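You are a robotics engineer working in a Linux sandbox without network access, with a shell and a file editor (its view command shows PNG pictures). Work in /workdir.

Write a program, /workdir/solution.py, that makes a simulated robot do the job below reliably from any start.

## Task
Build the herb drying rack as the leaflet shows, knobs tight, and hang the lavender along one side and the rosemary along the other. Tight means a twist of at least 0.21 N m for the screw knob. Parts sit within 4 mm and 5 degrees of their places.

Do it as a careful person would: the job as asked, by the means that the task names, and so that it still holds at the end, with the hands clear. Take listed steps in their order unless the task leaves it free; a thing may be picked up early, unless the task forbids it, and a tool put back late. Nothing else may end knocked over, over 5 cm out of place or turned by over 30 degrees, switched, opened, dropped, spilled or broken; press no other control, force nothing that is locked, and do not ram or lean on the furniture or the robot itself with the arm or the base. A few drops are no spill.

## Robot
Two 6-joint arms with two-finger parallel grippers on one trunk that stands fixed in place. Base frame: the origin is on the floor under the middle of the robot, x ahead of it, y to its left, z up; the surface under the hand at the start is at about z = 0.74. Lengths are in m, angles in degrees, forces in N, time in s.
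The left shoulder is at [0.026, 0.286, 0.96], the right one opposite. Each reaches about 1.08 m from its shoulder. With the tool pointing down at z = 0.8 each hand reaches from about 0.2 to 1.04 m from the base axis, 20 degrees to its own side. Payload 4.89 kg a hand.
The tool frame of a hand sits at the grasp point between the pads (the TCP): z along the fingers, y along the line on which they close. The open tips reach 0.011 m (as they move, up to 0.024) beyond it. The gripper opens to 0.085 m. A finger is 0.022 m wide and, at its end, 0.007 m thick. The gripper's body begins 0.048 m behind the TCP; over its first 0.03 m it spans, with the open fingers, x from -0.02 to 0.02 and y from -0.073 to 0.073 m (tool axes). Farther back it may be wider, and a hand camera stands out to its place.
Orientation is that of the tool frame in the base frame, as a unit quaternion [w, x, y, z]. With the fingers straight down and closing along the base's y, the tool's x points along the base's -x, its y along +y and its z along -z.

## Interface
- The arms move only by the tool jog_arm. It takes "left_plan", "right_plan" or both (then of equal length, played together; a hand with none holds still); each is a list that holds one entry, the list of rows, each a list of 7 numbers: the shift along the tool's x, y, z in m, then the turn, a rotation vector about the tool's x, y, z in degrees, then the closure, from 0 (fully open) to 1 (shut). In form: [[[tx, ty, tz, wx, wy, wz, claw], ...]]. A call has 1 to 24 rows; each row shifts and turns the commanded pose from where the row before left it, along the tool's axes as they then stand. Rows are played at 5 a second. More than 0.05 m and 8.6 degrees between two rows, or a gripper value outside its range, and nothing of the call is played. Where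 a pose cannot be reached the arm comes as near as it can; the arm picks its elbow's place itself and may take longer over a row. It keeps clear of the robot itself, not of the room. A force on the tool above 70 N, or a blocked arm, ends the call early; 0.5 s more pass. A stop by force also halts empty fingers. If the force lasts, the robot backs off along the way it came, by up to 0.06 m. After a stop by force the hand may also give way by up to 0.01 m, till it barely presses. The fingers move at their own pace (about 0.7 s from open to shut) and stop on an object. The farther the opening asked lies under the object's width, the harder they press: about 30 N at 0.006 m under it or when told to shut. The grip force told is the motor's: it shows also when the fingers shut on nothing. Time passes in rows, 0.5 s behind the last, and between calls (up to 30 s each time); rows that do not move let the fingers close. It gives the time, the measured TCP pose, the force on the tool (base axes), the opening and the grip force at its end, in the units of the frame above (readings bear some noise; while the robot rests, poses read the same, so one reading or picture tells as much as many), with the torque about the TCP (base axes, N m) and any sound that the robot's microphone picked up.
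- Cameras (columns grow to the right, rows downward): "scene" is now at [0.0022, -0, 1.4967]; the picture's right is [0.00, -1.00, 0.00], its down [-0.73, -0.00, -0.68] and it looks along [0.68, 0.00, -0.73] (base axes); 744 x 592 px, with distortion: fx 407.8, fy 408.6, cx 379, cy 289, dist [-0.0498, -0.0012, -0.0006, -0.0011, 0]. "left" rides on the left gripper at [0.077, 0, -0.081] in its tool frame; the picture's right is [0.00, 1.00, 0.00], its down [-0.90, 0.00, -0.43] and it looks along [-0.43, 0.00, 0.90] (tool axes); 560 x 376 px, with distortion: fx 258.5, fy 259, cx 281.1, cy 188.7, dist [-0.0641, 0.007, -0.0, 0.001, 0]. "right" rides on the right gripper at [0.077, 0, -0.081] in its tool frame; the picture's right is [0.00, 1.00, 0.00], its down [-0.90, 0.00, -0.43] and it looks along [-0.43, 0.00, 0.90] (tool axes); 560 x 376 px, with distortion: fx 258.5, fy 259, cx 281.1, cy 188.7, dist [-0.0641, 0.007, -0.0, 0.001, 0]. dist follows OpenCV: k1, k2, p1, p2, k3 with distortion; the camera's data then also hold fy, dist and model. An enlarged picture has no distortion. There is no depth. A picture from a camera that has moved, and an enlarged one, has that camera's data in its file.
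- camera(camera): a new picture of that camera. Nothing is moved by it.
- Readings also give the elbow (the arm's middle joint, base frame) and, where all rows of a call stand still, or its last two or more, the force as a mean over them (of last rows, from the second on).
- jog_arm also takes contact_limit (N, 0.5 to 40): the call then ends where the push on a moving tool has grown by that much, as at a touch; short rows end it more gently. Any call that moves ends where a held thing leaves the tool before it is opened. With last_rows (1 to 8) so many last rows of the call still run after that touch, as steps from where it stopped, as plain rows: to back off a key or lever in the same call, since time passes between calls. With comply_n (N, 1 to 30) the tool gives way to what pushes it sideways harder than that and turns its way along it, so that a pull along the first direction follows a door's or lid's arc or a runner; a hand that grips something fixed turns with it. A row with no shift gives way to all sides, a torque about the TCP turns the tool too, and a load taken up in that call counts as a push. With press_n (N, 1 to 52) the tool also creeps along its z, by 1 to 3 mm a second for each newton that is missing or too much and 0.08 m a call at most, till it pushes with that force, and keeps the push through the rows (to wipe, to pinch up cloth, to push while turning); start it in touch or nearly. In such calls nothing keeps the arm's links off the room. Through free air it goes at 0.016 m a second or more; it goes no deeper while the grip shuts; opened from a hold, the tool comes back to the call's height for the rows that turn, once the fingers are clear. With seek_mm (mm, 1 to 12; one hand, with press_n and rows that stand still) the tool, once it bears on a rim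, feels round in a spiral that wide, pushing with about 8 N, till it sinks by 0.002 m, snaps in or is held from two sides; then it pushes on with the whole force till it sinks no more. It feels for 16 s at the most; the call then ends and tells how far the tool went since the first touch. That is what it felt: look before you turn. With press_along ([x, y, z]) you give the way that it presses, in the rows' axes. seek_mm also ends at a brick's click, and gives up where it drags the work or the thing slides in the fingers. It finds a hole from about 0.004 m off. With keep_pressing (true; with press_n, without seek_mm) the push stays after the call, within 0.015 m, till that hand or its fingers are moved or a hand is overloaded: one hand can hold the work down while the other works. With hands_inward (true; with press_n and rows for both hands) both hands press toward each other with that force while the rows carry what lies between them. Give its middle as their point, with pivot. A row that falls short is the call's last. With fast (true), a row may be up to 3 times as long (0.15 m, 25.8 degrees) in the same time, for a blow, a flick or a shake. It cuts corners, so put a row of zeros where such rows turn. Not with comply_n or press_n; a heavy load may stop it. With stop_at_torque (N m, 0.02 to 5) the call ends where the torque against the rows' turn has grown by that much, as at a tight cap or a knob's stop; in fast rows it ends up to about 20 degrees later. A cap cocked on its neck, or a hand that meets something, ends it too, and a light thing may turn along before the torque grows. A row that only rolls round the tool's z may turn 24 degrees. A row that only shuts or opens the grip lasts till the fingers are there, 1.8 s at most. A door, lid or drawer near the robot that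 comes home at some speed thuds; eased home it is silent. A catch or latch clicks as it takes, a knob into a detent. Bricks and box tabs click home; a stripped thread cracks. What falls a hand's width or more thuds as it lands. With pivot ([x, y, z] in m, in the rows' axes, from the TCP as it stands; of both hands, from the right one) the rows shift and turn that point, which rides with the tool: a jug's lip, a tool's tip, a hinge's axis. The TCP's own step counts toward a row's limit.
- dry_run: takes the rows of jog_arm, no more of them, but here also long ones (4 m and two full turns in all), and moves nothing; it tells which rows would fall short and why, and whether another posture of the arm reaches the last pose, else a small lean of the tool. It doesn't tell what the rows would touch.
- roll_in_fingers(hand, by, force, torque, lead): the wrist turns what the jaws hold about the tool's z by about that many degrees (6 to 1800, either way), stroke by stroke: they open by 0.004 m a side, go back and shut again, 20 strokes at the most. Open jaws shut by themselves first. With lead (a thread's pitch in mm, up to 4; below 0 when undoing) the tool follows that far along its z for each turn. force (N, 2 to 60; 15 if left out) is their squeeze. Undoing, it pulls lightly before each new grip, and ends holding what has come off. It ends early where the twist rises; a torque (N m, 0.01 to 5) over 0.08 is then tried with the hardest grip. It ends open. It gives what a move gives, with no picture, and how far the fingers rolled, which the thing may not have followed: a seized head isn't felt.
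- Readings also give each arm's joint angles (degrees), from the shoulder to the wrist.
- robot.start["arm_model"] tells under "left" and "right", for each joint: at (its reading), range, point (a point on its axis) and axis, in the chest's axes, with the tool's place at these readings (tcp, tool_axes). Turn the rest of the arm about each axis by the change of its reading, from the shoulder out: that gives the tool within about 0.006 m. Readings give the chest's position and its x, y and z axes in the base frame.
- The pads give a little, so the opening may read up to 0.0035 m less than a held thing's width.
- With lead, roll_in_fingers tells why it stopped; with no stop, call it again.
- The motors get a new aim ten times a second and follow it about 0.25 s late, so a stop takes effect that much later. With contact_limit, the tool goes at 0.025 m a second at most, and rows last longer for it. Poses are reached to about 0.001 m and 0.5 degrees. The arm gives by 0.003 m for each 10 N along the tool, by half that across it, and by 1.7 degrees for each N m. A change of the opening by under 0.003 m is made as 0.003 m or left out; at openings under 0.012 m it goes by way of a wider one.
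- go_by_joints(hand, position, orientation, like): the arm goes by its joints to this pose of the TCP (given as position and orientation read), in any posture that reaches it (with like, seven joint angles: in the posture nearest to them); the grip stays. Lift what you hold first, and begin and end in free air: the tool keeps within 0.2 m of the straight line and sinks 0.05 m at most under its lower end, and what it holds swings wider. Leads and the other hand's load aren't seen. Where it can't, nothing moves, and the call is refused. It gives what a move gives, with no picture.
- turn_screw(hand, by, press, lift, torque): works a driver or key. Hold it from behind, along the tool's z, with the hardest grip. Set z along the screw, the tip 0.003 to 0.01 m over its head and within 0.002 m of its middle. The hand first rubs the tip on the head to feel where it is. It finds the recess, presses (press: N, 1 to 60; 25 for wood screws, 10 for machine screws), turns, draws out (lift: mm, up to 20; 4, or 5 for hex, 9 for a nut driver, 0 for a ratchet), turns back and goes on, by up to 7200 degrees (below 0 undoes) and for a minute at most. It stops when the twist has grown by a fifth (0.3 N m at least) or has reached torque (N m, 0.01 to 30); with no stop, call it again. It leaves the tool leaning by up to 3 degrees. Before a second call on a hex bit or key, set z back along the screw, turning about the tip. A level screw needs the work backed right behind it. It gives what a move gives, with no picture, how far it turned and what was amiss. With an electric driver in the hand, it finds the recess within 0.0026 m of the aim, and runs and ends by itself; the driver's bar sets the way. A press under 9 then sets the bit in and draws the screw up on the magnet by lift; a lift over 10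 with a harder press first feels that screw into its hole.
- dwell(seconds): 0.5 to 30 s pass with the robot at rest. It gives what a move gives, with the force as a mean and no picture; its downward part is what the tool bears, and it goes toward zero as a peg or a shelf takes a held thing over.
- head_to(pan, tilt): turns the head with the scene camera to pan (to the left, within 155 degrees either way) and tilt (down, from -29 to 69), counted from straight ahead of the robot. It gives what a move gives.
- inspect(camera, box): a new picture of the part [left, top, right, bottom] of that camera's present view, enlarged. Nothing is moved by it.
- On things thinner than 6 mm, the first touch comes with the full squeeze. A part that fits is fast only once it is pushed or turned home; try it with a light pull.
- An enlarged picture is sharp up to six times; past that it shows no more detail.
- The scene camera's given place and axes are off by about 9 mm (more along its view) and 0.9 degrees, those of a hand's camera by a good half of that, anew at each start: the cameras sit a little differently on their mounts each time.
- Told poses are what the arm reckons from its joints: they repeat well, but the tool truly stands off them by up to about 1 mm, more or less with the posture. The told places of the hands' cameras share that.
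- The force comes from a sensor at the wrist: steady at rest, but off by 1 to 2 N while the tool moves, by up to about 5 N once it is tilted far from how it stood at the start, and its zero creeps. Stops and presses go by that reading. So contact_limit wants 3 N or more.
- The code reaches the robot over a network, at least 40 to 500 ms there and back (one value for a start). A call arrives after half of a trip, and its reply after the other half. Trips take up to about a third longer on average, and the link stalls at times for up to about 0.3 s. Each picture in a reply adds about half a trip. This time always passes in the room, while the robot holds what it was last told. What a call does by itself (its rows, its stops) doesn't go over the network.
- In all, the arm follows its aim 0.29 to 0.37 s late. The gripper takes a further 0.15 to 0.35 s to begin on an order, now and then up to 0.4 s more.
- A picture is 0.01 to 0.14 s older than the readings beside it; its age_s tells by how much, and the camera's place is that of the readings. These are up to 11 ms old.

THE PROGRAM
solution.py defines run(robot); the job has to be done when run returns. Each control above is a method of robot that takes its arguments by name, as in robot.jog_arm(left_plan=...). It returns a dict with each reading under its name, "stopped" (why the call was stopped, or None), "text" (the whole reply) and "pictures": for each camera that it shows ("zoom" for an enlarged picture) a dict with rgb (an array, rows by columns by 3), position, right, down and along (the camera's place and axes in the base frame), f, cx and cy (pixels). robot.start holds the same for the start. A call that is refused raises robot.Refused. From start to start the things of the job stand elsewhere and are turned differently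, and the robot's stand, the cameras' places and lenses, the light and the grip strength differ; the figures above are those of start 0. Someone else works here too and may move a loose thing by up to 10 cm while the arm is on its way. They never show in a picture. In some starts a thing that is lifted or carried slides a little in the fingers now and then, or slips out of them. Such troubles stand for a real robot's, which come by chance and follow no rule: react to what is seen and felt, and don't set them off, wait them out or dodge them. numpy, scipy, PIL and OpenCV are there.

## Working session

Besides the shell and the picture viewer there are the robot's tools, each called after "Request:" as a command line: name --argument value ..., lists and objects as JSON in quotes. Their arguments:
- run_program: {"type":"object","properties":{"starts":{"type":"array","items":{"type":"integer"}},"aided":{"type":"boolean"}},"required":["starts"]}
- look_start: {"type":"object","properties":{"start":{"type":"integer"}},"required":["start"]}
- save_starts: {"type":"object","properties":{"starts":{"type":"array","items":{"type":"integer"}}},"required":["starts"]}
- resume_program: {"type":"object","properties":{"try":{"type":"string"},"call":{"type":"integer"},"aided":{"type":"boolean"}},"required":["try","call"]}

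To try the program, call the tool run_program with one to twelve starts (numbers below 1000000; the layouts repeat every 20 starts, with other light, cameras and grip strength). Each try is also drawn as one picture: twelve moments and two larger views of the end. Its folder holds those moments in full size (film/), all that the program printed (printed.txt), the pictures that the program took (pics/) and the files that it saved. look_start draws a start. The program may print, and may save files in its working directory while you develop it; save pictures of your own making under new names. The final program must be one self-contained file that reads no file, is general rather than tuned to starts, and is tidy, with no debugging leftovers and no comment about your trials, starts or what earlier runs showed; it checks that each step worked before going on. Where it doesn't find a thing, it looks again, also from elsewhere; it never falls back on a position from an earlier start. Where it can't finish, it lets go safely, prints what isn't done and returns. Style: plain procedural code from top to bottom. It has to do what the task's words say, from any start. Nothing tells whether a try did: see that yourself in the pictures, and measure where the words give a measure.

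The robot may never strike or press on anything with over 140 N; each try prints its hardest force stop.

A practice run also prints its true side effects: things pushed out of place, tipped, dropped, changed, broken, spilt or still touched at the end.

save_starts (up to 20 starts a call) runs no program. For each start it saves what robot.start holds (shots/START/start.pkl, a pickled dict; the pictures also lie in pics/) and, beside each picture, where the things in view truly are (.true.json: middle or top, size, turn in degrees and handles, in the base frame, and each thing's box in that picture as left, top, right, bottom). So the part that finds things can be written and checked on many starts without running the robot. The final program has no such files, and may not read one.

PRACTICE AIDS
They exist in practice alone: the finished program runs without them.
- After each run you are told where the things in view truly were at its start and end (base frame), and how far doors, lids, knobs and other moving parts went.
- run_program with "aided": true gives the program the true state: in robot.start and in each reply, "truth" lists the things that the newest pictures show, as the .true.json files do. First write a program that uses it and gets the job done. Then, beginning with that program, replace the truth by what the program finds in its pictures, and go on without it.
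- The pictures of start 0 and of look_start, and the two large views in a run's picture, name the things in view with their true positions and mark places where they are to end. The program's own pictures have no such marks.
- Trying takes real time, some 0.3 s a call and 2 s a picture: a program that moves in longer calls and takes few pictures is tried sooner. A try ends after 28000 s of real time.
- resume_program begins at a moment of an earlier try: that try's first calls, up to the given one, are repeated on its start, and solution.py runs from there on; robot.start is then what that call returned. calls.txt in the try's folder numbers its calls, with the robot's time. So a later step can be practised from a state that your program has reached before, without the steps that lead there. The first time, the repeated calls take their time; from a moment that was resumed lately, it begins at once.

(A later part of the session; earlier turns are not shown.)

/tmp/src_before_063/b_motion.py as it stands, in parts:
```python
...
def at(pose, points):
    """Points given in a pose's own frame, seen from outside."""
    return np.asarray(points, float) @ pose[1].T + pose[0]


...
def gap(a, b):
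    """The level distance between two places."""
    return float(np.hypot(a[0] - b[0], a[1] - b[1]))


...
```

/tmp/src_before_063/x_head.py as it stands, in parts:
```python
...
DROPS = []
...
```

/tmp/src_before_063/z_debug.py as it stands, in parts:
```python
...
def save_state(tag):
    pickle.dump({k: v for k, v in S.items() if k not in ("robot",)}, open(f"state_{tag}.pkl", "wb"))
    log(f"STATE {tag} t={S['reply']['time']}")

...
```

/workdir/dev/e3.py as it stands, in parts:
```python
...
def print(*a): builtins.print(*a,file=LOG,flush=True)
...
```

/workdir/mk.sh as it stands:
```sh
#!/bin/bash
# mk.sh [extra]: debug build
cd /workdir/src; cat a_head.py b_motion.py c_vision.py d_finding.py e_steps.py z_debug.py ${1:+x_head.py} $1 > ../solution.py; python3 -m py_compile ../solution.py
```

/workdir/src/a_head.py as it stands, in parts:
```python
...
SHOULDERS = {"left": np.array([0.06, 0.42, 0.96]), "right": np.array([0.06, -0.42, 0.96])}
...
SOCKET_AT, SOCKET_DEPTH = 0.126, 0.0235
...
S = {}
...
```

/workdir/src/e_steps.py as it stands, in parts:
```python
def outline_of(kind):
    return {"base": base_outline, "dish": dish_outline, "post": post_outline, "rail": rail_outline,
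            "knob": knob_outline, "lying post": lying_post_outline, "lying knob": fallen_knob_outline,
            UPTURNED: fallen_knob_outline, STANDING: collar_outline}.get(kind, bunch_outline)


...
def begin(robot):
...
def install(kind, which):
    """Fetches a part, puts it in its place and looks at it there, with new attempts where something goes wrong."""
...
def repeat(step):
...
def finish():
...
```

Request:
resume_program --try "063_start215" --call 135

```text
start 215: the program ran to its end; ended at 713 s after 62 calls; force stops 0; side effects: none; picture: runs/065_start215/film.png
truly, at the start (base frame, m): herb rack base middle [0.662, 0.078, 0.755], turned -83.0 degrees; rack post middle [0.746, 0.391, 0.848], turned -88.0 degrees; bud dish middle [0.511, 0.345, 0.753], turned -88.0 degrees; rack post middle [0.749, 0.316, 0.848], turned -88.0 degrees; bud dish middle [0.601, 0.348, 0.753], turned -88.0 degrees; slotted rail middle [0.598, 0.458, 0.75], turned -175.0 degrees; lavender bunch middle [0.523, -0.143, 0.756], turned -90.0 degrees; lavender bunch middle [0.524, -0.199, 0.756], turned -90.0 degrees; lavender bunch middle [0.525, -0.255, 0.756], turned -90.0 degrees; lavender bunch middle [0.526, -0.311, 0.756], turned -90.0 degrees; rosemary bunch middle [0.693, -0.141, 0.756], turned -90.0 degrees; rosemary bunch middle [0.694, -0.197, 0.756], turned -90.0 degrees; rosemary bunch middle [0.695, -0.253, 0.756], turned -90.0 degrees; rosemary bunch middle [0.696, -0.309, 0.756], turned -90.0 degrees; screw knob middle [0.678, 0.389, 0.754], turned 92.0 degrees; screw knob middle [0.669, 0.301, 0.754], turned 114.0 degrees
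truly, at the end (base frame, m): herb rack base middle [0.662, 0.078, 0.755], turned -83.0 degrees; rack post middle [0.646, 0.203, 0.851], turned -84.0 degrees; bud dish middle [0.668, 0.024, 0.774], turned -83.0 degrees; rack post middle [0.678, -0.047, 0.851], turned -84.0 degrees; bud dish middle [0.656, 0.132, 0.774], turned -83.0 degrees; slotted rail middle [0.663, 0.079, 0.938], turned 97.0 degrees; lavender bunch middle [0.523, -0.143, 0.756], turned -90.0 degrees; lavender bunch middle [0.678, 0.094, 0.89], turned 30.0 degrees; lavender bunch middle [0.525, -0.255, 0.756], turned -90.0 degrees; lavender bunch middle [0.67, 0.143, 0.89], turned 30.0 degrees; rosemary bunch middle [0.693, -0.141, 0.756], turned -90.0 degrees; rosemary bunch middle [0.694, -0.197, 0.756], turned -90.0 degrees; rosemary bunch middle [0.695, -0.253, 0.756], turned -90.0 degrees; rosemary bunch middle [0.696, -0.309, 0.756], turned -90.0 degrees; screw knob middle [0.646, 0.203, 0.954], turned 60.0 degrees; screw knob middle [0.678, -0.047, 0.954], turned 169.0 degrees
ok
[-0.00019655  0.00007095  0.        ]
ok
```

```bash
cd /workdir && cat > src/x_exp.py <<'E'

def run(robot):
    begin(robot)
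    try:
        repeat(get_ready)
        for _ in range(3):
            repeat(bring_base_near)
        save_state("ready")
        ends = sorted((-1, 1), key=lambda side: -gap(at(S["base"], (side * SOCKET_AT, 0, 0)), SHOULDERS["left"]))
        dice = np.random.default_rng(int(abs(S["base"][0][0]) * 1e7) % 100000)
        for kind in ("dish", "post"):
            unlucky = dice.integers(2)
            for k, side in enumerate(ends):
                DROPS[:] = [dice.uniform(0.1, 1)] * int(k == unlucky)
                install(kind, side)
            save_state(kind)
        DROPS[:] = [dice.uniform(0.3, 1)]
        install("rail", 0); print("ok")
    except (Trouble, Missing) as why:
        print("failed", why)
    finish()
E
./mk.sh x_exp.py
```

```text
(no output)
```

Request:
run_program --starts '[140,141,142,143,144,145,146,147,148,149,150,151]' --aided true

```text
start 140: the program ran to its end; ended at 678 s after 268 calls; force stops 0; side effects: none; picture: runs/066_start140/film.png
truly, at the start (base frame, m): herb rack base middle [0.688, -0.029, 0.755], turned -94.0 degrees; rack post middle [0.791, 0.318, 0.848], turned -89.0 degrees; bud dish middle [0.555, 0.274, 0.753], turned -89.0 degrees; rack post middle [0.792, 0.243, 0.848], turned -89.0 degrees; bud dish middle [0.645, 0.276, 0.753], turned -89.0 degrees; slotted rail middle [0.664, 0.388, 0.75], turned 1.0 degrees; lavender bunch middle [0.58, -0.252, 0.756], turned -94.0 degrees; lavender bunch middle [0.577, -0.307, 0.756], turned -94.0 degrees; lavender bunch middle [0.574, -0.363, 0.756], turned -94.0 degrees; lavender bunch middle [0.571, -0.419, 0.756], turned -94.0 degrees; rosemary bunch middle [0.75, -0.261, 0.756], turned -94.0 degrees; rosemary bunch middle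 [0.747, -0.317, 0.756], turned -94.0 degrees; rosemary bunch middle [0.744, -0.373, 0.756], turned -94.0 degrees; rosemary bunch middle [0.74, -0.429, 0.756], turned -94.0 degrees; screw knob middle [0.748, 0.326, 0.754], turned 60.0 degrees; screw knob middle [0.709, 0.254, 0.754], turned -90.0 degrees
truly, at the end (base frame, m): herb rack base middle [0.668, -0.009, 0.755], turned -94.0 degrees; rack post middle [0.677, 0.117, 0.851], turned -94.0 degrees; bud dish middle [0.671, 0.046, 0.774], turned -94.0 degrees; rack post middle [0.659, -0.135, 0.851], turned -94.0 degrees; bud dish middle [0.664, -0.064, 0.774], turned -94.0 degrees; slotted rail middle [0.667, -0.009, 0.938], turned 86.0 degrees; lavender bunch middle [0.58, -0.252, 0.756], turned -94.0 degrees; lavender bunch middle [0.577, -0.307, 0.756], turned -94.0 degrees; lavender bunch middle [0.574, -0.363, 0.756], turned -94.0 degrees; lavender bunch middle [0.571, -0.419, 0.756], turned -94.0 degrees; rosemary bunch middle [0.75, -0.261, 0.756], turned -94.0 degrees; rosemary bunch middle [0.747, -0.317, 0.756], turned -94.0 degrees; rosemary bunch middle [0.744, -0.373, 0.756], turned -94.0 degrees; rosemary bunch middle [0.74, -0.429, 0.756], turned -94.0 degrees; screw knob middle [0.748, 0.326, 0.754], turned 60.0 degrees; screw knob middle [0.709, 0.254, 0.754], turned -90.0 degrees
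drop 0.32 [([-274, -135, -15], 6, 0), ([-282, -42, -15], 5, 0)]
Trying again: dropped.
drop 0.48 [([-187, 71, -8], -87, 96), ([127, 0, 83], 0, 0)]
Trying again: dropped.
Trying again: the left hand was stopped: stopped in row 5 (left hand): the held thing left the tool; the commanded pose is now the measured one.
drop 0.99 [([-52, -58, 14], 70, 166)]
Trying again: dropped.
ok

start 141: the program ran to its end; ended at 358 s after 173 calls; force stops 0; side effects: none; picture: runs/066_start141/film.png
truly, at the start (base frame, m): herb rack base middle [0.618, 0.085, 0.755], turned -160.0 degrees; rack post middle [0.744, 0.424, 0.848], turned -89.0 degrees; bud dish middle [0.508, 0.382, 0.753], turned -89.0 degrees; rack post middle [0.745, 0.349, 0.848], turned -89.0 degrees; bud dish middle [0.598, 0.383, 0.753], turned -89.0 degrees; slotted rail middle [0.618, 0.495, 0.75], turned 1.0 degrees; lavender bunch middle [0.532, -0.151, 0.756], turned -94.0 degrees; lavender bunch middle [0.529, -0.207, 0.756], turned -94.0 degrees; lavender bunch middle [0.526, -0.263, 0.756], turned -94.0 degrees; lavender bunch middle [0.524, -0.319, 0.756], turned -94.0 degrees; rosemary bunch middle [0.701, -0.159, 0.756], turned -94.0 degrees; rosemary bunch middle [0.699, -0.215, 0.756], turned -94.0 degrees; rosemary bunch middle [0.696, -0.271, 0.756], turned -94.0 degrees; rosemary bunch middle [0.693, -0.327, 0.756], turned -94.0 degrees; screw knob middle [0.684, 0.43, 0.754], turned 37.0 degrees; screw knob middle [0.693, 0.36, 0.754], turned 26.0 degrees
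truly, at the end (base frame, m): herb rack base middle [0.618, 0.085, 0.755], turned -160.0 degrees; rack post middle [0.5, 0.041, 0.851], turned -70.0 degrees; bud dish middle [0.67, 0.104, 0.774], turned 20.0 degrees; rack post middle [0.736, 0.129, 0.851], turned -70.0 degrees; bud dish middle [0.566, 0.066, 0.774], turned 20.0 degrees; slotted rail middle [0.618, 0.085, 0.938], turned 21.0 degrees; lavender bunch middle [0.532, -0.151, 0.756], turned -94.0 degrees; lavender bunch middle [0.529, -0.207, 0.756], turned -94.0 degrees; lavender bunch middle [0.526, -0.263, 0.756], turned -94.0 degrees; lavender bunch middle [0.524, -0.319, 0.756], turned -94.0 degrees; rosemary bunch middle [0.701, -0.159, 0.756], turned -94.0 degrees; rosemary bunch middle [0.699, -0.215, 0.756], turned -94.0 degrees; rosemary bunch middle [0.696, -0.271, 0.756], turned -94.0 degrees; rosemary bunch middle [0.693, -0.327, 0.756], turned -94.0 degrees; screw knob middle [0.684, 0.43, 0.754], turned 37.0 degrees; screw knob middle [0.693, 0.36, 0.754], turned 26.0 degrees
drop 0.45 [([54, 0, 4], -1, 0), ([53, 225, -11], -88, 6)]
Trying again: dropped.
Trying again: the left hand fell short of its goal.
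drop 0.75 [([79, 153, -18], -32, 6)]
Trying again: dropped.
ok

start 142: the program ran to its end; ended at 1703 s after 783 calls; force stops 0; side effects: herb dish1 was dropped, not set down; herb post1 was dropped, not set down; picture: runs/066_start142/film.png
truly, at the start (base frame, m): herb rack base middle [0.588, 0.047, 0.755], turned -106.0 degrees; rack post middle [0.691, 0.357, 0.848], turned -91.0 degrees; bud dish middle [0.454, 0.323, 0.753], turned -91.0 degrees; rack post middle [0.69, 0.282, 0.848], turned -91.0 degrees; bud dish middle [0.544, 0.321, 0.753], turned -91.0 degrees; slotted rail middle [0.568, 0.432, 0.75], turned -1.0 degrees; lavender bunch middle [0.487, -0.199, 0.756], turned -93.0 degrees; lavender bunch middle [0.485, -0.255, 0.756], turned -93.0 degrees; lavender bunch middle [0.484, -0.311, 0.756], turned -93.0 degrees; lavender bunch middle [0.482, -0.367, 0.756], turned -93.0 degrees; rosemary bunch middle [0.657, -0.205, 0.756], turned -93.0 degrees; rosemary bunch middle [0.655, -0.261, 0.756], turned -93.0 degrees; rosemary bunch middle [0.654, -0.317, 0.756], turned -93.0 degrees; rosemary bunch middle [0.652, -0.373, 0.756], turned -93.0 degrees; screw knob middle [0.633, 0.371, 0.754], turned -87.0 degrees; screw knob middle [0.615, 0.292, 0.754], turned -144.0 degrees
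truly, at the end (base frame, m): herb rack base middle [0.588, 0.047, 0.755], turned -106.0 degrees; rack post middle [0.452, 0.159, 0.756], turned -91.0 degrees; bud dish middle [0.572, -0.005, 0.774], turned -107.0 degrees; rack post middle [0.552, -0.073, 0.851], turned -106.0 degrees; bud dish middle [0.603, 0.1, 0.774], turned -106.0 degrees; slotted rail middle [0.57, 0.431, 0.75], turned 0.0 degrees; lavender bunch middle [0.487, -0.199, 0.756], turned -93.0 degrees; lavender bunch middle [0.485, -0.255, 0.756], turned -93.0 degrees; lavender bunch middle [0.484, -0.311, 0.756], turned -93.0 degrees; lavender bunch middle [0.482, -0.367, 0.756], turned -93.0 degrees; rosemary bunch middle [0.657, -0.205, 0.756], turned -93.0 degrees; rosemary bunch middle [0.655, -0.261, 0.756], turned -93.0 degrees; rosemary bunch middle [0.654, -0.317, 0.756], turned -93.0 degrees; rosemary bunch middle [0.652, -0.373, 0.756], turned -93.0 degrees; screw knob middle [0.636, 0.37, 0.754], turned -87.0 degrees; screw knob middle [0.619, 0.291, 0.754], turned -143.0 degrees
drop 0.32 [([-197, -214, -15], 14, 0), ([-250, -119, -15], 15, 0)]
Trying again: dropped.
Trying again: the left hand fell short of its goal.
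Trying again: the left hand fell short of its goal.
Trying again: the left hand fell short of its goal.
Trying again: the left hand fell short of its goal.
Trying again: the left hand fell short of its goal.
Trying again: the left hand fell short of its goal.
Trying again: the left hand fell short of its goal.
Trying again: the left hand fell short of its goal.
Trying again: the left hand fell short of its goal.
Trying again: the left hand fell short of its goal.
Trying again: the left hand fell short of its goal.
Trying again: the left hand fell short of its goal.
Trying again: the left hand fell short of its goal.
Trying again: the left hand fell short of its goal.
Trying again: the left hand fell short of its goal.
Trying again: the left hand was stopped: stopped in row 4 (left hand): the held thing left the tool; the commanded pose is now the measured one.
Trying again: the left hand fell short of its goal.
failed no loose lying post can be found within reach

start 143: the program ran to its end; ended at 413 s after 210 calls; force stops 0; side effects: none; picture: runs/066_start143/film.png
truly, at the start (base frame, m): herb rack base middle [0.628, 0.193, 0.755], turned -88.0 degrees; rack post middle [0.743, 0.497, 0.848], turned -90.0 degrees; bud dish middle [0.506, 0.458, 0.753], turned -90.0 degrees; rack post middle [0.743, 0.422, 0.848], turned -90.0 degrees; bud dish middle [0.596, 0.458, 0.753], turned -90.0 degrees; slotted rail middle [0.618, 0.57, 0.75], turned 0.0 degrees; lavender bunch middle [0.531, -0.046, 0.756], turned -93.0 degrees; lavender bunch middle [0.529, -0.102, 0.756], turned -93.0 degrees; lavender bunch middle [0.528, -0.158, 0.756], turned -93.0 degrees; lavender bunch middle [0.526, -0.213, 0.756], turned -93.0 degrees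; rosemary bunch middle [0.701, -0.051, 0.756], turned -93.0 degrees; rosemary bunch middle [0.699, -0.107, 0.756], turned -93.0 degrees; rosemary bunch middle [0.698, -0.163, 0.756], turned -93.0 degrees; rosemary bunch middle [0.696, -0.219, 0.756], turned -93.0 degrees; screw knob middle [0.689, 0.504, 0.754], turned 72.0 degrees; screw knob middle [0.675, 0.422, 0.754], turned 90.0 degrees
truly, at the end (base frame, m): herb rack base middle [0.628, 0.193, 0.755], turned -88.0 degrees; rack post middle [0.624, 0.319, 0.851], turned -88.0 degrees; bud dish middle [0.629, 0.139, 0.774], turned -89.0 degrees; rack post middle [0.631, 0.067, 0.851], turned -88.0 degrees; bud dish middle [0.627, 0.248, 0.774], turned -88.0 degrees; slotted rail middle [0.628, 0.193, 0.938], turned -89.0 degrees; lavender bunch middle [0.531, -0.046, 0.756], turned -93.0 degrees; lavender bunch middle [0.529, -0.102, 0.756], turned -93.0 degrees; lavender bunch middle [0.528, -0.158, 0.756], turned -93.0 degrees; lavender bunch middle [0.526, -0.213, 0.756], turned -93.0 degrees; rosemary bunch middle [0.701, -0.051, 0.756], turned -93.0 degrees; rosemary bunch middle [0.699, -0.107, 0.756], turned -93.0 degrees; rosemary bunch middle [0.698, -0.163, 0.756], turned -93.0 degrees; rosemary bunch middle [0.696, -0.219, 0.756], turned -93.0 degrees; screw knob middle [0.69, 0.508, 0.754], turned 72.0 degrees; screw knob middle [0.675, 0.422, 0.754], turned 90.0 degrees
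drop 0.81 [([35, -5, 9], 3, 0), ([-266, -24, -17], -2, 0)]
Trying again: dropped.
Trying again: the dish does not sit in its place.
drop 0.51 [([-249, 88, 78], -2, 0), ([126, -1, 81], 0, 0)]
Trying again: dropped.
Trying again: the left hand was stopped: stopped in row 2 (left hand): the held thing left the tool; the commanded pose is now the measured one.
drop 0.42 [([-336, -1, -6], 80, 6)]
Trying again: dropped.
ok

start 144: the program ran to its end; ended at 1021 s after 560 calls; force stops 0; side effects: none; picture: runs/066_start144/film.png
truly, at the start (base frame, m): herb rack base middle [0.665, -0.088, 0.755], turned 9.0 degrees; rack post middle [0.798, 0.283, 0.848], turned -89.0 degrees; bud dish middle [0.562, 0.241, 0.753], turned -89.0 degrees; rack post middle [0.799, 0.208, 0.848], turned -89.0 degrees; bud dish middle [0.652, 0.242, 0.753], turned -89.0 degrees; slotted rail middle [0.673, 0.354, 0.75], turned 1.0 degrees; lavender bunch middle [0.586, -0.251, 0.756], turned -95.0 degrees; lavender bunch middle [0.582, -0.307, 0.756], turned -95.0 degrees; lavender bunch middle [0.578, -0.363, 0.756], turned -95.0 degrees; lavender bunch middle [0.574, -0.419, 0.756], turned -95.0 degrees; rosemary bunch middle [0.755, -0.262, 0.756], turned -95.0 degrees; rosemary bunch middle [0.751, -0.318, 0.756], turned -95.0 degrees; rosemary bunch middle [0.748, -0.374, 0.756], turned -95.0 degrees; rosemary bunch middle [0.744, -0.43, 0.756], turned -95.0 degrees; screw knob middle [0.756, 0.291, 0.754], turned -72.0 degrees; screw knob middle [0.751, 0.21, 0.754], turned -141.0 degrees
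truly, at the end (base frame, m): herb rack base middle [0.666, 0.008, 0.755], turned 9.0 degrees; rack post middle [0.541, -0.011, 0.851], turned -81.0 degrees; bud dish middle [0.719, 0.017, 0.774], turned 9.0 degrees; rack post middle [0.79, 0.029, 0.851], turned 9.0 degrees; bud dish middle [0.612, 0.0, 0.774], turned 9.0 degrees; slotted rail middle [0.666, 0.009, 0.938], turned -171.0 degrees; lavender bunch middle [0.586, -0.251, 0.756], turned -95.0 degrees; lavender bunch middle [0.582, -0.307, 0.756], turned -95.0 degrees; lavender bunch middle [0.578, -0.363, 0.756], turned -95.0 degrees; lavender bunch middle [0.574, -0.419, 0.756], turned -95.0 degrees; rosemary bunch middle [0.755, -0.262, 0.756], turned -95.0 degrees; rosemary bunch middle [0.751, -0.318, 0.756], turned -95.0 degrees; rosemary bunch middle [0.748, -0.374, 0.756], turned -95.0 degrees; rosemary bunch middle [0.744, -0.43, 0.756], turned -95.0 degrees; screw knob middle [0.756, 0.291, 0.754], turned -72.0 degrees; screw knob middle [0.751, 0.21, 0.754], turned -141.0 degrees
drop 0.88 [([51, 10, 10], -5, 0), ([23, 234, -16], 82, 0)]
Trying again: dropped.
Trying again: the dish does not sit in its place.
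drop 0.56 [([173, 252, 79], 82, 0), ([138, 50, 12], 44, 90)]
Trying again: dropped.
Trying again: the post does not go into its seat.
Trying again: the post does not go into its seat.
Trying again: the post does not go into its seat.
Trying again: the post does not go into its seat.
Trying again: the post does not go into its seat.
Trying again: the post does not go into its seat.
Trying again: the post does not go into its seat.
Trying again: the post does not go into its seat.
Trying again: the post does not go into its seat.
Trying again: the post does not go into its seat.
drop 0.81 [([17, 89, -8], 0, 148)]
Trying again: dropped.
ok

start 145: the program ran to its end; ended at 353 s after 155 calls; force stops 0; side effects: none; picture: runs/066_start145/film.png
truly, at the start (base frame, m): herb rack base middle [0.774, 0.061, 0.755], turned -94.0 degrees; rack post middle [0.793, 0.397, 0.848], turned -90.0 degrees; bud dish middle [0.556, 0.358, 0.753], turned -90.0 degrees; rack post middle [0.793, 0.322, 0.848], turned -90.0 degrees; bud dish middle [0.646, 0.358, 0.753], turned -90.0 degrees; slotted rail middle [0.668, 0.47, 0.75], turned 0.0 degrees; lavender bunch middle [0.58, -0.158, 0.756], turned -91.0 degrees; lavender bunch middle [0.579, -0.214, 0.756], turned -91.0 degrees; lavender bunch middle [0.579, -0.27, 0.756], turned -91.0 degrees; lavender bunch middle [0.579, -0.326, 0.756], turned -91.0 degrees; rosemary bunch middle [0.75, -0.159, 0.756], turned -91.0 degrees; rosemary bunch middle [0.749, -0.215, 0.756], turned -91.0 degrees; rosemary bunch middle [0.749, -0.271, 0.756], turned -91.0 degrees; rosemary bunch middle [0.749, -0.327, 0.756], turned -91.0 degrees; screw knob middle [0.725, 0.397, 0.754], turned 90.0 degrees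; screw knob middle [0.709, 0.329, 0.754], turned 135.0 degrees
truly, at the end (base frame, m): herb rack base middle [0.735, 0.09, 0.755], turned -94.0 degrees; rack post middle [0.743, 0.215, 0.851], turned -94.0 degrees; bud dish middle [0.739, 0.144, 0.774], turned -94.0 degrees; rack post middle [0.727, -0.036, 0.851], turned -94.0 degrees; bud dish middle [0.732, 0.034, 0.774], turned -93.0 degrees; slotted rail middle [0.736, 0.09, 0.938], turned -94.0 degrees; lavender bunch middle [0.58, -0.158, 0.756], turned -91.0 degrees; lavender bunch middle [0.579, -0.214, 0.756], turned -91.0 degrees; lavender bunch middle [0.579, -0.27, 0.756], turned -91.0 degrees; lavender bunch middle [0.579, -0.326, 0.756], turned -91.0 degrees; rosemary bunch middle [0.75, -0.159, 0.756], turned -91.0 degrees; rosemary bunch middle [0.749, -0.215, 0.756], turned -91.0 degrees; rosemary bunch middle [0.749, -0.271, 0.756], turned -91.0 degrees; rosemary bunch middle [0.749, -0.327, 0.756], turned -91.0 degrees; screw knob middle [0.725, 0.397, 0.754], turned 90.0 degrees; screw knob middle [0.707, 0.326, 0.754], turned 137.0 degrees
drop 0.40 [([-256, -192, -16], 3, 0), ([-262, -106, -16], 4, 0)]
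Trying again: dropped.
drop 0.33 [([-311, 38, 79], 5, 0), ([126, 0, 82], 0, 0)]
Trying again: dropped.
drop 0.58 [([-227, -68, 0], 56, 8)]
Trying again: dropped.
ok

start 146: the program ran to its end; ended at 385 s after 182 calls; force stops 0; side effects: none; picture: runs/066_start146/film.png
truly, at the start (base frame, m): herb rack base middle [0.813, 0.031, 0.755], turned -82.0 degrees; rack post middle [0.84, 0.362, 0.848], turned -89.0 degrees; bud dish middle [0.604, 0.321, 0.753], turned -89.0 degrees; rack post middle [0.841, 0.287, 0.848], turned -89.0 degrees; bud dish middle [0.694, 0.322, 0.753], turned -89.0 degrees; slotted rail middle [0.715, 0.434, 0.75], turned 1.0 degrees; lavender bunch middle [0.634, -0.219, 0.756], turned -92.0 degrees; lavender bunch middle [0.633, -0.275, 0.756], turned -92.0 degrees; lavender bunch middle [0.632, -0.331, 0.756], turned -92.0 degrees; lavender bunch middle [0.631, -0.387, 0.756], turned -92.0 degrees; rosemary bunch middle [0.804, -0.222, 0.756], turned -92.0 degrees; rosemary bunch middle [0.803, -0.278, 0.756], turned -92.0 degrees; rosemary bunch middle [0.802, -0.334, 0.756], turned -92.0 degrees; rosemary bunch middle [0.801, -0.39, 0.756], turned -92.0 degrees; screw knob middle [0.766, 0.357, 0.754], turned 14.0 degrees; screw knob middle [0.773, 0.287, 0.754], turned 91.0 degrees
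truly, at the end (base frame, m): herb rack base middle [0.705, 0.05, 0.755], turned -82.0 degrees; rack post middle [0.687, 0.175, 0.851], turned -172.0 degrees; bud dish middle [0.697, 0.104, 0.774], turned -82.0 degrees; rack post middle [0.722, -0.075, 0.851], turned -82.0 degrees; bud dish middle [0.712, -0.004, 0.774], turned -82.0 degrees; slotted rail middle [0.705, 0.05, 0.938], turned -82.0 degrees; lavender bunch middle [0.634, -0.219, 0.756], turned -92.0 degrees; lavender bunch middle [0.633, -0.275, 0.756], turned -92.0 degrees; lavender bunch middle [0.632, -0.331, 0.756], turned -92.0 degrees; lavender bunch middle [0.631, -0.387, 0.756], turned -92.0 degrees; rosemary bunch middle [0.804, -0.222, 0.756], turned -92.0 degrees; rosemary bunch middle [0.803, -0.278, 0.756], turned -92.0 degrees; rosemary bunch middle [0.802, -0.334, 0.756], turned -92.0 degrees; rosemary bunch middle [0.801, -0.39, 0.756], turned -92.0 degrees; screw knob middle [0.767, 0.357, 0.754], turned 14.0 degrees; screw knob middle [0.773, 0.287, 0.754], turned 91.0 degrees
drop 0.38 [([-283, -63, -17], -8, 0), ([-271, 28, -17], -7, 0)]
Trying again: dropped.
drop 0.74 [([-108, -2, 23], 0, 76), ([126, 0, 81], 0, 0)]
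Trying again: dropped.
drop 0.58 [([-285, 53, -5], 75, 9)]
Trying again: dropped.
ok

start 147: the program ran to its end; ended at 1005 s after 515 calls; force stops 0; side effects: none; picture: runs/066_start147/film.png
truly, at the start (base frame, m): herb rack base middle [0.673, 0.081, 0.755], turned -86.0 degrees; rack post middle [0.747, 0.38, 0.848], turned -90.0 degrees; bud dish middle [0.51, 0.341, 0.753], turned -90.0 degrees; rack post middle [0.747, 0.305, 0.848], turned -90.0 degrees; bud dish middle [0.596, 0.353, 0.753], turned 82.0 degrees; slotted rail middle [0.622, 0.453, 0.75], turned 0.0 degrees; lavender bunch middle [0.522, -0.15, 0.756], turned -90.0 degrees; lavender bunch middle [0.523, -0.206, 0.756], turned -90.0 degrees; lavender bunch middle [0.523, -0.262, 0.756], turned -90.0 degrees; lavender bunch middle [0.524, -0.318, 0.756], turned -90.0 degrees; rosemary bunch middle [0.692, -0.148, 0.756], turned -90.0 degrees; rosemary bunch middle [0.693, -0.204, 0.756], turned -90.0 degrees; rosemary bunch middle [0.693, -0.26, 0.756], turned -90.0 degrees; rosemary bunch middle [0.694, -0.316, 0.756], turned -90.0 degrees; screw knob middle [0.694, 0.348, 0.754], turned -144.0 degrees; screw knob middle [0.694, 0.285, 0.754], turned 159.0 degrees
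truly, at the end (base frame, m): herb rack base middle [0.673, 0.081, 0.755], turned -86.0 degrees; rack post middle [0.664, 0.207, 0.851], turned 94.0 degrees; bud dish middle [0.677, 0.026, 0.774], turned -86.0 degrees; rack post middle [0.682, -0.045, 0.851], turned -86.0 degrees; bud dish middle [0.669, 0.136, 0.774], turned 94.0 degrees; slotted rail middle [0.673, 0.081, 0.938], turned -86.0 degrees; lavender bunch middle [0.522, -0.15, 0.756], turned -90.0 degrees; lavender bunch middle [0.523, -0.206, 0.756], turned -90.0 degrees; lavender bunch middle [0.523, -0.262, 0.756], turned -90.0 degrees; lavender bunch middle [0.524, -0.318, 0.756], turned -90.0 degrees; rosemary bunch middle [0.692, -0.148, 0.756], turned -90.0 degrees; rosemary bunch middle [0.693, -0.204, 0.756], turned -90.0 degrees; rosemary bunch middle [0.693, -0.26, 0.756], turned -90.0 degrees; rosemary bunch middle [0.694, -0.316, 0.756], turned -90.0 degrees; screw knob middle [0.694, 0.348, 0.754], turned -144.0 degrees; screw knob middle [0.697, 0.288, 0.754], turned 156.0 degrees
drop 0.70 [([55, -1, 4], 0, 0), ([-110, -17, 9], -2, 0)]
Trying again: dropped.
Trying again: the dish does not go into its seat.
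Trying again: the dish does not go into its seat.
drop 0.47 [([-232, 212, -19], -65, 90), ([126, -1, 81], 0, 0)]
Trying again: dropped.
Trying again: there is no room for the hand around the lying post.
Trying again: there is no room for the hand around the lying post.
Trying again: the fingers did not shut on the lying post.
Trying again: there is no room for the hand around the lying post.
Trying again: the post is no longer where it was seen.
Trying again: there is no room for the hand around the lying post.
Trying again: the post is no longer where it was seen.
drop 0.69 [([-205, -12, -1], 45, 8)]
Trying again: dropped.
ok

start 148: the program ran to its end; ended at 565 s after 263 calls; force stops 0; side effects: none; picture: runs/066_start148/film.png
truly, at the start (base frame, m): herb rack base middle [0.669, -0.06, 0.755], turned 152.0 degrees; rack post middle [0.789, 0.294, 0.848], turned -84.0 degrees; bud dish middle [0.557, 0.23, 0.753], turned -84.0 degrees; rack post middle [0.796, 0.219, 0.848], turned -84.0 degrees; bud dish middle [0.647, 0.24, 0.753], turned -84.0 degrees; slotted rail middle [0.657, 0.353, 0.75], turned 6.0 degrees; lavender bunch middle [0.584, -0.269, 0.756], turned -93.0 degrees; lavender bunch middle [0.582, -0.325, 0.756], turned -93.0 degrees; lavender bunch middle [0.58, -0.381, 0.756], turned -93.0 degrees; lavender bunch middle [0.578, -0.437, 0.756], turned -93.0 degrees; rosemary bunch middle [0.754, -0.274, 0.756], turned -93.0 degrees; rosemary bunch middle [0.752, -0.33, 0.756], turned -93.0 degrees; rosemary bunch middle [0.75, -0.386, 0.756], turned -93.0 degrees; rosemary bunch middle [0.748, -0.442, 0.756], turned -93.0 degrees; screw knob middle [0.721, 0.287, 0.754], turned 96.0 degrees; screw knob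 middle [0.729, 0.212, 0.754], turned 96.0 degrees
truly, at the end (base frame, m): herb rack base middle [0.67, 0.038, 0.755], turned 171.0 degrees; rack post middle [0.794, 0.019, 0.851], turned -99.0 degrees; bud dish middle [0.615, 0.047, 0.774], turned -8.0 degrees; rack post middle [0.545, 0.057, 0.851], turned -9.0 degrees; bud dish middle [0.723, 0.03, 0.774], turned -8.0 degrees; slotted rail middle [0.67, 0.038, 0.938], turned -8.0 degrees; lavender bunch middle [0.584, -0.269, 0.756], turned -93.0 degrees; lavender bunch middle [0.582, -0.325, 0.756], turned -93.0 degrees; lavender bunch middle [0.58, -0.381, 0.756], turned -93.0 degrees; lavender bunch middle [0.578, -0.437, 0.756], turned -93.0 degrees; rosemary bunch middle [0.754, -0.274, 0.756], turned -93.0 degrees; rosemary bunch middle [0.752, -0.33, 0.756], turned -93.0 degrees; rosemary bunch middle [0.75, -0.386, 0.756], turned -93.0 degrees; rosemary bunch middle [0.748, -0.442, 0.756], turned -93.0 degrees; screw knob middle [0.721, 0.295, 0.754], turned 129.0 degrees; screw knob middle [0.747, 0.283, 0.754], turned 111.0 degrees
drop 0.31 [([-143, 174, -16], -76, 0), ([-54, 198, -16], -75, 0)]
Trying again: dropped.
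Trying again: the left hand fell short of its goal.
drop 0.79 [([-22, 130, -13], -7, 5)]
Trying again: dropped.
ok

start 149: the program ran to its end; ended at 1804 s after 667 calls; force stops 0; side effects: none; picture: runs/066_start149/film.png
truly, at the start (base frame, m): herb rack base middle [0.618, 0.036, 0.755], turned 172.0 degrees; rack post middle [0.742, 0.318, 0.848], turned -87.0 degrees; bud dish middle [0.508, 0.267, 0.753], turned -87.0 degrees; rack post middle [0.746, 0.243, 0.848], turned -87.0 degrees; bud dish middle [0.597, 0.272, 0.753], turned -87.0 degrees; slotted rail middle [0.614, 0.385, 0.75], turned 3.0 degrees; lavender bunch middle [0.532, -0.256, 0.756], turned -91.0 degrees; lavender bunch middle [0.532, -0.312, 0.756], turned -91.0 degrees; lavender bunch middle [0.532, -0.368, 0.756], turned -91.0 degrees; lavender bunch middle [0.532, -0.424, 0.756], turned -91.0 degrees; rosemary bunch middle [0.702, -0.256, 0.756], turned -91.0 degrees; rosemary bunch middle [0.702, -0.312, 0.756], turned -91.0 degrees; rosemary bunch middle [0.702, -0.368, 0.756], turned -91.0 degrees; rosemary bunch middle [0.702, -0.424, 0.756], turned -91.0 degrees; screw knob middle [0.674, 0.315, 0.754], turned 93.0 degrees; screw knob middle [0.678, 0.24, 0.754], turned 93.0 degrees
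truly, at the end (base frame, m): herb rack base middle [0.618, 0.036, 0.755], turned 172.0 degrees; rack post middle [0.743, 0.017, 0.851], turned -98.0 degrees; bud dish middle [0.673, 0.027, 0.774], turned -8.0 degrees; rack post middle [0.617, 0.045, 0.795], turned 172.0 degrees; bud dish middle [0.563, 0.044, 0.774], turned -8.0 degrees; slotted rail middle [0.614, 0.385, 0.75], turned 3.0 degrees; lavender bunch middle [0.532, -0.256, 0.756], turned -91.0 degrees; lavender bunch middle [0.532, -0.312, 0.756], turned -91.0 degrees; lavender bunch middle [0.532, -0.368, 0.756], turned -91.0 degrees; lavender bunch middle [0.532, -0.424, 0.756], turned -91.0 degrees; rosemary bunch middle [0.702, -0.256, 0.756], turned -91.0 degrees; rosemary bunch middle [0.702, -0.312, 0.756], turned -91.0 degrees; rosemary bunch middle [0.702, -0.368, 0.756], turned -91.0 degrees; rosemary bunch middle [0.702, -0.424, 0.756], turned -91.0 degrees; screw knob middle [0.674, 0.315, 0.754], turned 93.0 degrees; screw knob middle [0.678, 0.24, 0.754], turned 93.0 degrees
drop 0.62 [([56, -1, 5], 0, 0), ([-55, 109, -1], -31, 12)]
Trying again: dropped.
Trying again: the dish does not sit in its place.
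drop 0.57 [([127, -1, 82], -90, 0), ([-2, 8, 26], 0, 86)]
Trying again: dropped.
Trying again: there is no room for the hand around the lying post.
Trying again: there is no room for the hand around the lying post.
Trying again: the lying post is no longer where it was seen.
Trying again: there is no room for the hand around the lying post.
Trying again: there is no room for the hand around the lying post.
Trying again: there is no room for the hand around the lying post.
Trying again: there is no room for the hand around the lying post.
Trying again: there is no room for the hand around the lying post.
Trying again: there is no room for the hand around the lying post.
Trying again: there is no room for the hand around the lying post.
Trying again: there is no room for the hand around the lying post.
failed a post could not be put in its place

start 150: the program ran to its end; ended at 408 s after 170 calls; force stops 0; side effects: none; picture: runs/066_start150/film.png
truly, at the start (base frame, m): herb rack base middle [0.823, 0.14, 0.755], turned -95.0 degrees; rack post middle [0.899, 0.44, 0.848], turned -90.0 degrees; bud dish middle [0.662, 0.401, 0.753], turned -90.0 degrees; rack post middle [0.899, 0.365, 0.848], turned -90.0 degrees; bud dish middle [0.752, 0.401, 0.753], turned -90.0 degrees; slotted rail middle [0.774, 0.513, 0.75], turned 0.0 degrees; lavender bunch middle [0.682, -0.106, 0.756], turned -91.0 degrees; lavender bunch middle [0.682, -0.162, 0.756], turned -91.0 degrees; lavender bunch middle [0.682, -0.218, 0.756], turned -91.0 degrees; lavender bunch middle [0.682, -0.274, 0.756], turned -91.0 degrees; rosemary bunch middle [0.852, -0.106, 0.756], turned -91.0 degrees; rosemary bunch middle [0.852, -0.162, 0.756], turned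 -91.0 degrees; rosemary bunch middle [0.852, -0.218, 0.756], turned -91.0 degrees; rosemary bunch middle [0.852, -0.274, 0.756], turned -91.0 degrees; screw knob middle [0.821, 0.408, 0.754], turned -99.0 degrees; screw knob middle [0.831, 0.365, 0.754], turned 90.0 degrees
truly, at the end (base frame, m): herb rack base middle [0.764, 0.141, 0.755], turned -95.0 degrees; rack post middle [0.753, 0.015, 0.851], turned -95.0 degrees; bud dish middle [0.759, 0.086, 0.774], turned -95.0 degrees; rack post middle [0.775, 0.266, 0.851], turned -95.0 degrees; bud dish middle [0.769, 0.195, 0.774], turned -95.0 degrees; slotted rail middle [0.764, 0.14, 0.938], turned 85.0 degrees; lavender bunch middle [0.682, -0.106, 0.756], turned -91.0 degrees; lavender bunch middle [0.682, -0.162, 0.756], turned -91.0 degrees; lavender bunch middle [0.682, -0.218, 0.756], turned -91.0 degrees; lavender bunch middle [0.682, -0.274, 0.756], turned -91.0 degrees; rosemary bunch middle [0.852, -0.106, 0.756], turned -91.0 degrees; rosemary bunch middle [0.852, -0.162, 0.756], turned -91.0 degrees; rosemary bunch middle [0.852, -0.218, 0.756], turned -91.0 degrees; rosemary bunch middle [0.852, -0.274, 0.756], turned -91.0 degrees; screw knob middle [0.821, 0.408, 0.754], turned -99.0 degrees; screw knob middle [0.831, 0.365, 0.754], turned 90.0 degrees
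drop 0.15 [([-249, -122, -17], 5, 0), ([-257, -34, -17], 5, 0)]
Trying again: dropped.
drop 0.37 [([128, 1, 81], 0, 0), ([-234, 116, 78], 6, 0)]
Trying again: dropped.
drop 0.94 [([-69, -76, 9], 60, 168)]
Trying again: dropped.
ok

start 151: the program ran to its end; ended at 338 s after 156 calls; force stops 0; side effects: none; picture: runs/066_start151/film.png
truly, at the start (base frame, m): herb rack base middle [0.624, 0.13, 0.755], turned 79.0 degrees; rack post middle [0.743, 0.447, 0.848], turned -90.0 degrees; bud dish middle [0.506, 0.408, 0.753], turned -90.0 degrees; rack post middle [0.743, 0.372, 0.848], turned -90.0 degrees; bud dish middle [0.596, 0.408, 0.753], turned -90.0 degrees; slotted rail middle [0.618, 0.52, 0.75], turned 0.0 degrees; lavender bunch middle [0.535, -0.091, 0.756], turned -91.0 degrees; lavender bunch middle [0.535, -0.147, 0.756], turned -91.0 degrees; lavender bunch middle [0.535, -0.203, 0.756], turned -91.0 degrees; lavender bunch middle [0.535, -0.259, 0.756], turned -91.0 degrees; rosemary bunch middle [0.705, -0.092, 0.756], turned -91.0 degrees; rosemary bunch middle [0.705, -0.148, 0.756], turned -91.0 degrees; rosemary bunch middle [0.705, -0.204, 0.756], turned -91.0 degrees; rosemary bunch middle [0.705, -0.26, 0.756], turned -91.0 degrees; screw knob middle [0.675, 0.447, 0.754], turned 90.0 degrees; screw knob middle [0.66, 0.361, 0.754], turned 58.0 degrees
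truly, at the end (base frame, m): herb rack base middle [0.624, 0.13, 0.755], turned 79.0 degrees; rack post middle [0.648, 0.254, 0.851], turned -102.0 degrees; bud dish middle [0.613, 0.077, 0.774], turned 78.0 degrees; rack post middle [0.599, 0.007, 0.851], turned -101.0 degrees; bud dish middle [0.635, 0.184, 0.774], turned -101.0 degrees; slotted rail middle [0.624, 0.13, 0.938], turned -102.0 degrees; lavender bunch middle [0.535, -0.091, 0.756], turned -91.0 degrees; lavender bunch middle [0.535, -0.147, 0.756], turned -91.0 degrees; lavender bunch middle [0.535, -0.203, 0.756], turned -91.0 degrees; lavender bunch middle [0.535, -0.259, 0.756], turned -91.0 degrees; rosemary bunch middle [0.705, -0.092, 0.756], turned -91.0 degrees; rosemary bunch middle [0.705, -0.148, 0.756], turned -91.0 degrees; rosemary bunch middle [0.705, -0.204, 0.756], turned -91.0 degrees; rosemary bunch middle [0.705, -0.26, 0.756], turned -91.0 degrees; screw knob middle [0.675, 0.447, 0.754], turned 90.0 degrees; screw knob middle [0.66, 0.361, 0.754], turned 58.0 degrees
drop 0.89 [([55, -1, 6], 0, 3), ([-268, -82, -18], 11, 0)]
Trying again: dropped.
Trying again: the left hand was stopped: stopped in row 4 (left hand): the held thing left the tool; the commanded pose is now the measured one.
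drop 0.47 [([-288, 51, 77], 11, 0), ([124, -1, 80], 0, 0)]
Trying again: dropped.
drop 0.32 [([-383, -80, -21], -78, 0)]
Trying again: dropped.
ok
```

```bash
cd /workdir && for s in 141 142 148; do echo "--- $s"; grep -B3 "fell short" runs/066_start$s/log.txt | sed -e 's/T=\[[^]]*\]//' -e 's/  */ /g' | cut -c1-260 | head -8; done; echo; awk '/^== /{s=$0} /TROUBLE/{print s, $0}' runs/066_start142/log.txt | cut -c1-90
```

```text
--- 141
 t=179 l p=[ 402.3 495. 1149.5] z=[-1.4 3.7] yaw=0.2 F=[0.0, 0.2, 0.1] w=28.4 g=0 
pic 25 scene f=389
 t=183 l p=[737.7 127.1 971.8] z=[ 0.4 -1.1] yaw=20.2 F=[-0.3, -0.1, 0.8] w=28.4 g=0 
TROUBLE the left hand fell short of its goal
--- 142
pic 56 left f=231
spot lying post [[0.168, 0.66, 0.425, 162.0], [0.139, 0.55, 0.43, 15.0], [0.13, 0.7, 0.377, 108.0], [0.107, 0.738, 0.297, 120.0]]
 t=319 l p=[701.5 291.2 903.1] z=[ 1.7 -0.4] yaw=-110.7 F=[1.7, -0.7, 38.7] w=68.0 g=0 
TROUBLE the left hand fell short of its goal
--
pic 57 scene f=514
spot post [[0.501, 0.69, 0.35, 0.0], [0.484, 0.705, 0.28, 0.0]]
 t=328 l p=[719.6 349.4 985.1] z=[-1.3 0.4] yaw=-0.3 F=[-0.3, 0.4, 0.8] w=68.0 g=0 
--- 148
 t=200 l p=[ 402.1 501.1 1137.6] z=[-0.7 -0.7] yaw=-0.2 F=[0.8, -0.7, 1.2] w=28.1 g=0 
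pic 27 scene f=342
 t=205 l p=[795.1 17.2 965. ] z=[-0.1 0. ] yaw=-8.9 F=[-0.2, -1.2, 0.7] w=28.1 g=0 
TROUBLE the left hand fell short of its goal

== dish 1 0 30.7 TROUBLE dropped
== post 1 0 142.1 TROUBLE the left hand fell short of its goal
== post 1 1 318.9 TROUBLE the left hand fell short of its goal
== post 1 2 327.5 TROUBLE the left hand fell short of its goal
== post 1 3 428.4 TROUBLE the left hand fell short of its goal
== post 1 4 436.4 TROUBLE the left hand fell short of its goal
== post 1 5 541.5 TROUBLE the left hand fell short of its goal
== post 1 6 549.5 TROUBLE the left hand fell short of its goal
== post 1 7 654.0 TROUBLE the left hand fell short of its goal
== post -1 0 700.5 TROUBLE the left hand fell short of its goal
== post -1 1 804.1 TROUBLE the left hand fell short of its goal
== post -1 2 812.1 TROUBLE the left hand fell short of its goal
== post -1 3 989.3 TROUBLE the left hand fell short of its goal
== post -1 4 996.9 TROUBLE the left hand fell short of its goal
== post -1 5 1151.3 TROUBLE the left hand fell short of its goal
== post -1 6 1159.0 TROUBLE the left hand fell short of its goal
== post -1 7 1285.4 TROUBLE the left hand was stopped: stopped in row 4 (left hand): the h
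== post -1 8 1291.0 TROUBLE the left hand fell short of its goal
```

```bash
cd /workdir && f() { awk '/DROPPED/{n++} n>=2' runs/066_start$1/log.txt | grep -v "^pic\|^  t=\|^miss" | sed -e 's/_outline//' -e 's/  */ /g' | cut -c1-${3:-150} | head -$2; }; echo 144; f 144 16 170; echo 149; f 149 22; echo 147; f 147 14
```

```text
144
DROPPED
TROUBLE dropped
== post 1 1 270.4
FIT [30] post sup=0.26 m=-10 at=[787.2 28.7 932. ] yaw=8.7 d=[-3.4 2.4 0.5] [-0.2 0.1 -0.3] err=[ -7.9 -49.6 70. ] tilt=90
spot lying post [[0.176, 0.735, 0.347, 18.0], [0.345, 0.95, 0.327, 24.0], [0.172, 0.6, 0.345, 18.0], [0.168, 0.818, 0.282, 27.0], [0.29, 0.865, 0.302, 24.0], [0.284, 0.81
spot lying post [[0.673, 0.795, 0.082, 99.0], [0.151, 0.8, 0.032, 102.0], [0.105, 0.73, -0.005, 9.0]]
FIT [32] lying_post sup=0.97 m=22 at=[794.1 87. 788.7] yaw=-84.8 d=[-4.6 -0.2 -2.3] [-0.1 0. -3.8] err=[ -1.1 9. -73.3] tilt=90
spot lying post [[0.22, 0.799, 0.039, 102.0], [0.167, 0.794, 0.112, 102.0]]
spot post []
spot post [[0.609, 0.795, 0.28, 0.0], [0.162, 0.712, 0.335, 0.0], [0.278, 0.785, 0.15, 0.0], [0.114, 0.772, 0.325, 0.0]]
FIT [35] post sup=0.96 m=17 at=[799.8 280.9 929.3] yaw=1.0 d=[4.8 0.9 0.3] [-0.1 0.1 1. ] err=[ 1.6 -2.3 0.3] tilt=0
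FIT [35, 36] post sup=0.79 m=12 at=[800.1 281.5 928.4] yaw=0.4 d=[ 0.4 0.6 -0.9] [-0.2 -0.1 -0.6] err=[ 2.2 -1.8 -0.6] tilt=0
FIT [37] held_post sup=0.91 m=21 at=[791.8 27.1 976.3] yaw=8.8 d=[ 1.1 -0.2 -0. ] [ 0.3 0.7 -0. ] err=[ 1.8 -1. -0.7] tilt=0
FIT [37] base sup=0.76 m=4 at=[666.1 7.6 769.1] yaw=8.9 d=[-0.2 0.6 0.1] [ 0. -0. -0.1] err=[ 1.1 -1.4 -0.9] tilt=0
set_down [-0.1 -0.6 44.6]
FIT [38] held_post sup=0.91 m=20 at=[792.2 26.6 976.4] yaw=8.8 d=[ 1.2 -0.1 0.1] [ 0.2 1. -0. ] err=[ 1. -1.5 -0.6] tilt=0
149
DROPPED
TROUBLE dropped
== post -1 1 353.0
FIT [46] post sup=0.27 m=-9 at=[489.9 52.6 931.4] yaw=-8.3 d=[-2.8 -2.5 -0.1] [0.6 0.1 0.1] err=[-127. 8.4 55.4] tilt=86
spot lying post [[0.667, 0.668, 0.04, 78.0], [0.174, 0.718, 0.37, 21.0], [0.17, 0.583, 0.365, 21.0], [0.155, 0.778, 0.307, 90.0], [0.155, 0.66, -0.01,
spot lying post [[0.471, 0.62, 0.062, 78.0], [0.168, 0.795, -0.028, 144.0], [0.142, 0.608, 0.012, 87.0]]
FIT [48] lying_post sup=0.77 m=6 at=[625.3 68.1 814.9] yaw=-104.8 d=[-6.6 4. 24. ] [-0.1 -0.1 -2.8] err=[ 8.1 23.1 -61.1] tilt=86
FIT [48] lying_post sup=0.91 m=11 at=[619.7 56.6 807. ] yaw=-103.0 d=[12.5 -2.4 -7.9] [ 3.3 -6. 1.6] err=[ 5. 2.3 -68.4] tilt=86
spot lying post [[0.754, 0.617, 0.052, 75.0], [0.187, 0.605, 0.002, 84.0], [0.116, 0.597, -0.036, 90.0]]
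FIT [49] lying_post sup=0.66 m=3 at=[616.2 56.6 802.3] yaw=-104.0 d=[-4.6 -2.3 11.4] [0. 0. 1.] err=[ -0.8 11.6 -73.7] tilt=86
FIT [49] lying_post sup=0.61 m=4 at=[616.2 56.7 801.7] yaw=-104.0 d=[-0.1 -0.1 -0.6] [ 0.7 -0.3 -0. ] err=[ 0.1 11. -74.3] tilt=86
spot post []
spot post []
spot post [[0.201, 0.653, 0.377, 0.0], [0.193, 0.595, 0.375, 0.0], [0.188, 0.705, 0.375, 0.0]]
spot post [[0.243, 0.605, 0.377, 0.0], [0.159, 0.655, 0.38, 0.0]]
FIT [53] post sup=0.50 m=-9 at=[599.1 382.4 929.8] yaw=15.5 d=[-5.9 4.9 0.8] [ 0. -0. 15.5] err=[-17.8 337.4 53.8] tilt=86
spot post [[0.246, 0.555, 0.375, 0.0], [0.16, 0.638, 0.38, 0.0]]
FIT [54] post sup=0.57 m=-3 at=[548.4 377. 929.9] yaw=-2.0 d=[-6.6 2. 1. ] [-0. 0. -2.] err=[-68.7 332. 53.9] tilt=86
spot post [[0.339, 0.695, 0.38, 0.0], [0.181, 0.645, 0.377, 0.0]]
FIT [55] post sup=0.59 m=-2 at=[694.3 381. 929.9] yaw=2.6 d=[-0.7 1. 0.9] [ 0.1 -0. 2.6] err=[ 77.3 336.1 53.9] tilt=86
spot post []
spot post []
147
DROPPED
TROUBLE dropped
== post -1 1 313.1
FIT [49] post sup=0.16 m=-11 at=[666. 207.5 932.2] yaw=3.6 d=[ 1.5 1. -0.1] [ 0.2 -0.1 -0.6] err=[-15.9 252.7 0.2] tilt=0
spot lying post [[0.651, 0.855, 0.34, 120.0], [0.169, 0.74, 0.387, 84.0], [0.167, 0.68, 0.455, 18.0], [0.165, 0.548, 0.455, 18.0], [0.162, 0.743, 0.43
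spot post []
spot post []
spot post [[0.166, 0.71, 0.435, 0.0], [0.146, 0.568, 0.435, 0.0], [0.126, 0.618, 0.432, 0.0], [0.229, 0.4, 0.147, 0.0], [0.167, 0.398, 0.337, 0.0], [0
spot post [[0.369, 0.702, 0.44, 0.0], [0.202, 0.652, 0.442, 0.0]]
FIT [54] post sup=0.57 m=3 at=[699.5 437.5 931.6] yaw=-1.2 d=[-3. -2.5 1.9] [-0.6 0.1 -1.2] err=[-168.7 108.7 99.6] tilt=90
FIT [54] post sup=0.57 m=-3 at=[651.4 451.8 933. ] yaw=0.2 d=[-1.1 9.3 3.2] [0. 0. 0.2] err=[-216.7 123.9 101. ] tilt=90
spot post [[0.357, 0.515, 0.44, 0.0], [0.273, 0.565, 0.442, 0.0], [0.267, 0.62, 0.445, 0.0]]
FIT [55] post sup=0.60 m=-2 at=[567.5 438.1 928.8] yaw=-1.3 d=[ 2.5 -4.4 -0.9] [-0.4 -0. -1.3] err=[-300.5 109.5 96.8] tilt=90
FIT [55] post sup=0.39 m=1 at=[512.5 443.8 930.5] yaw=0.3 d=[-2.5 3.8 0.7] [ 0.1 -0. 0.3] err=[-355.5 115.8 98.5] tilt=90
```

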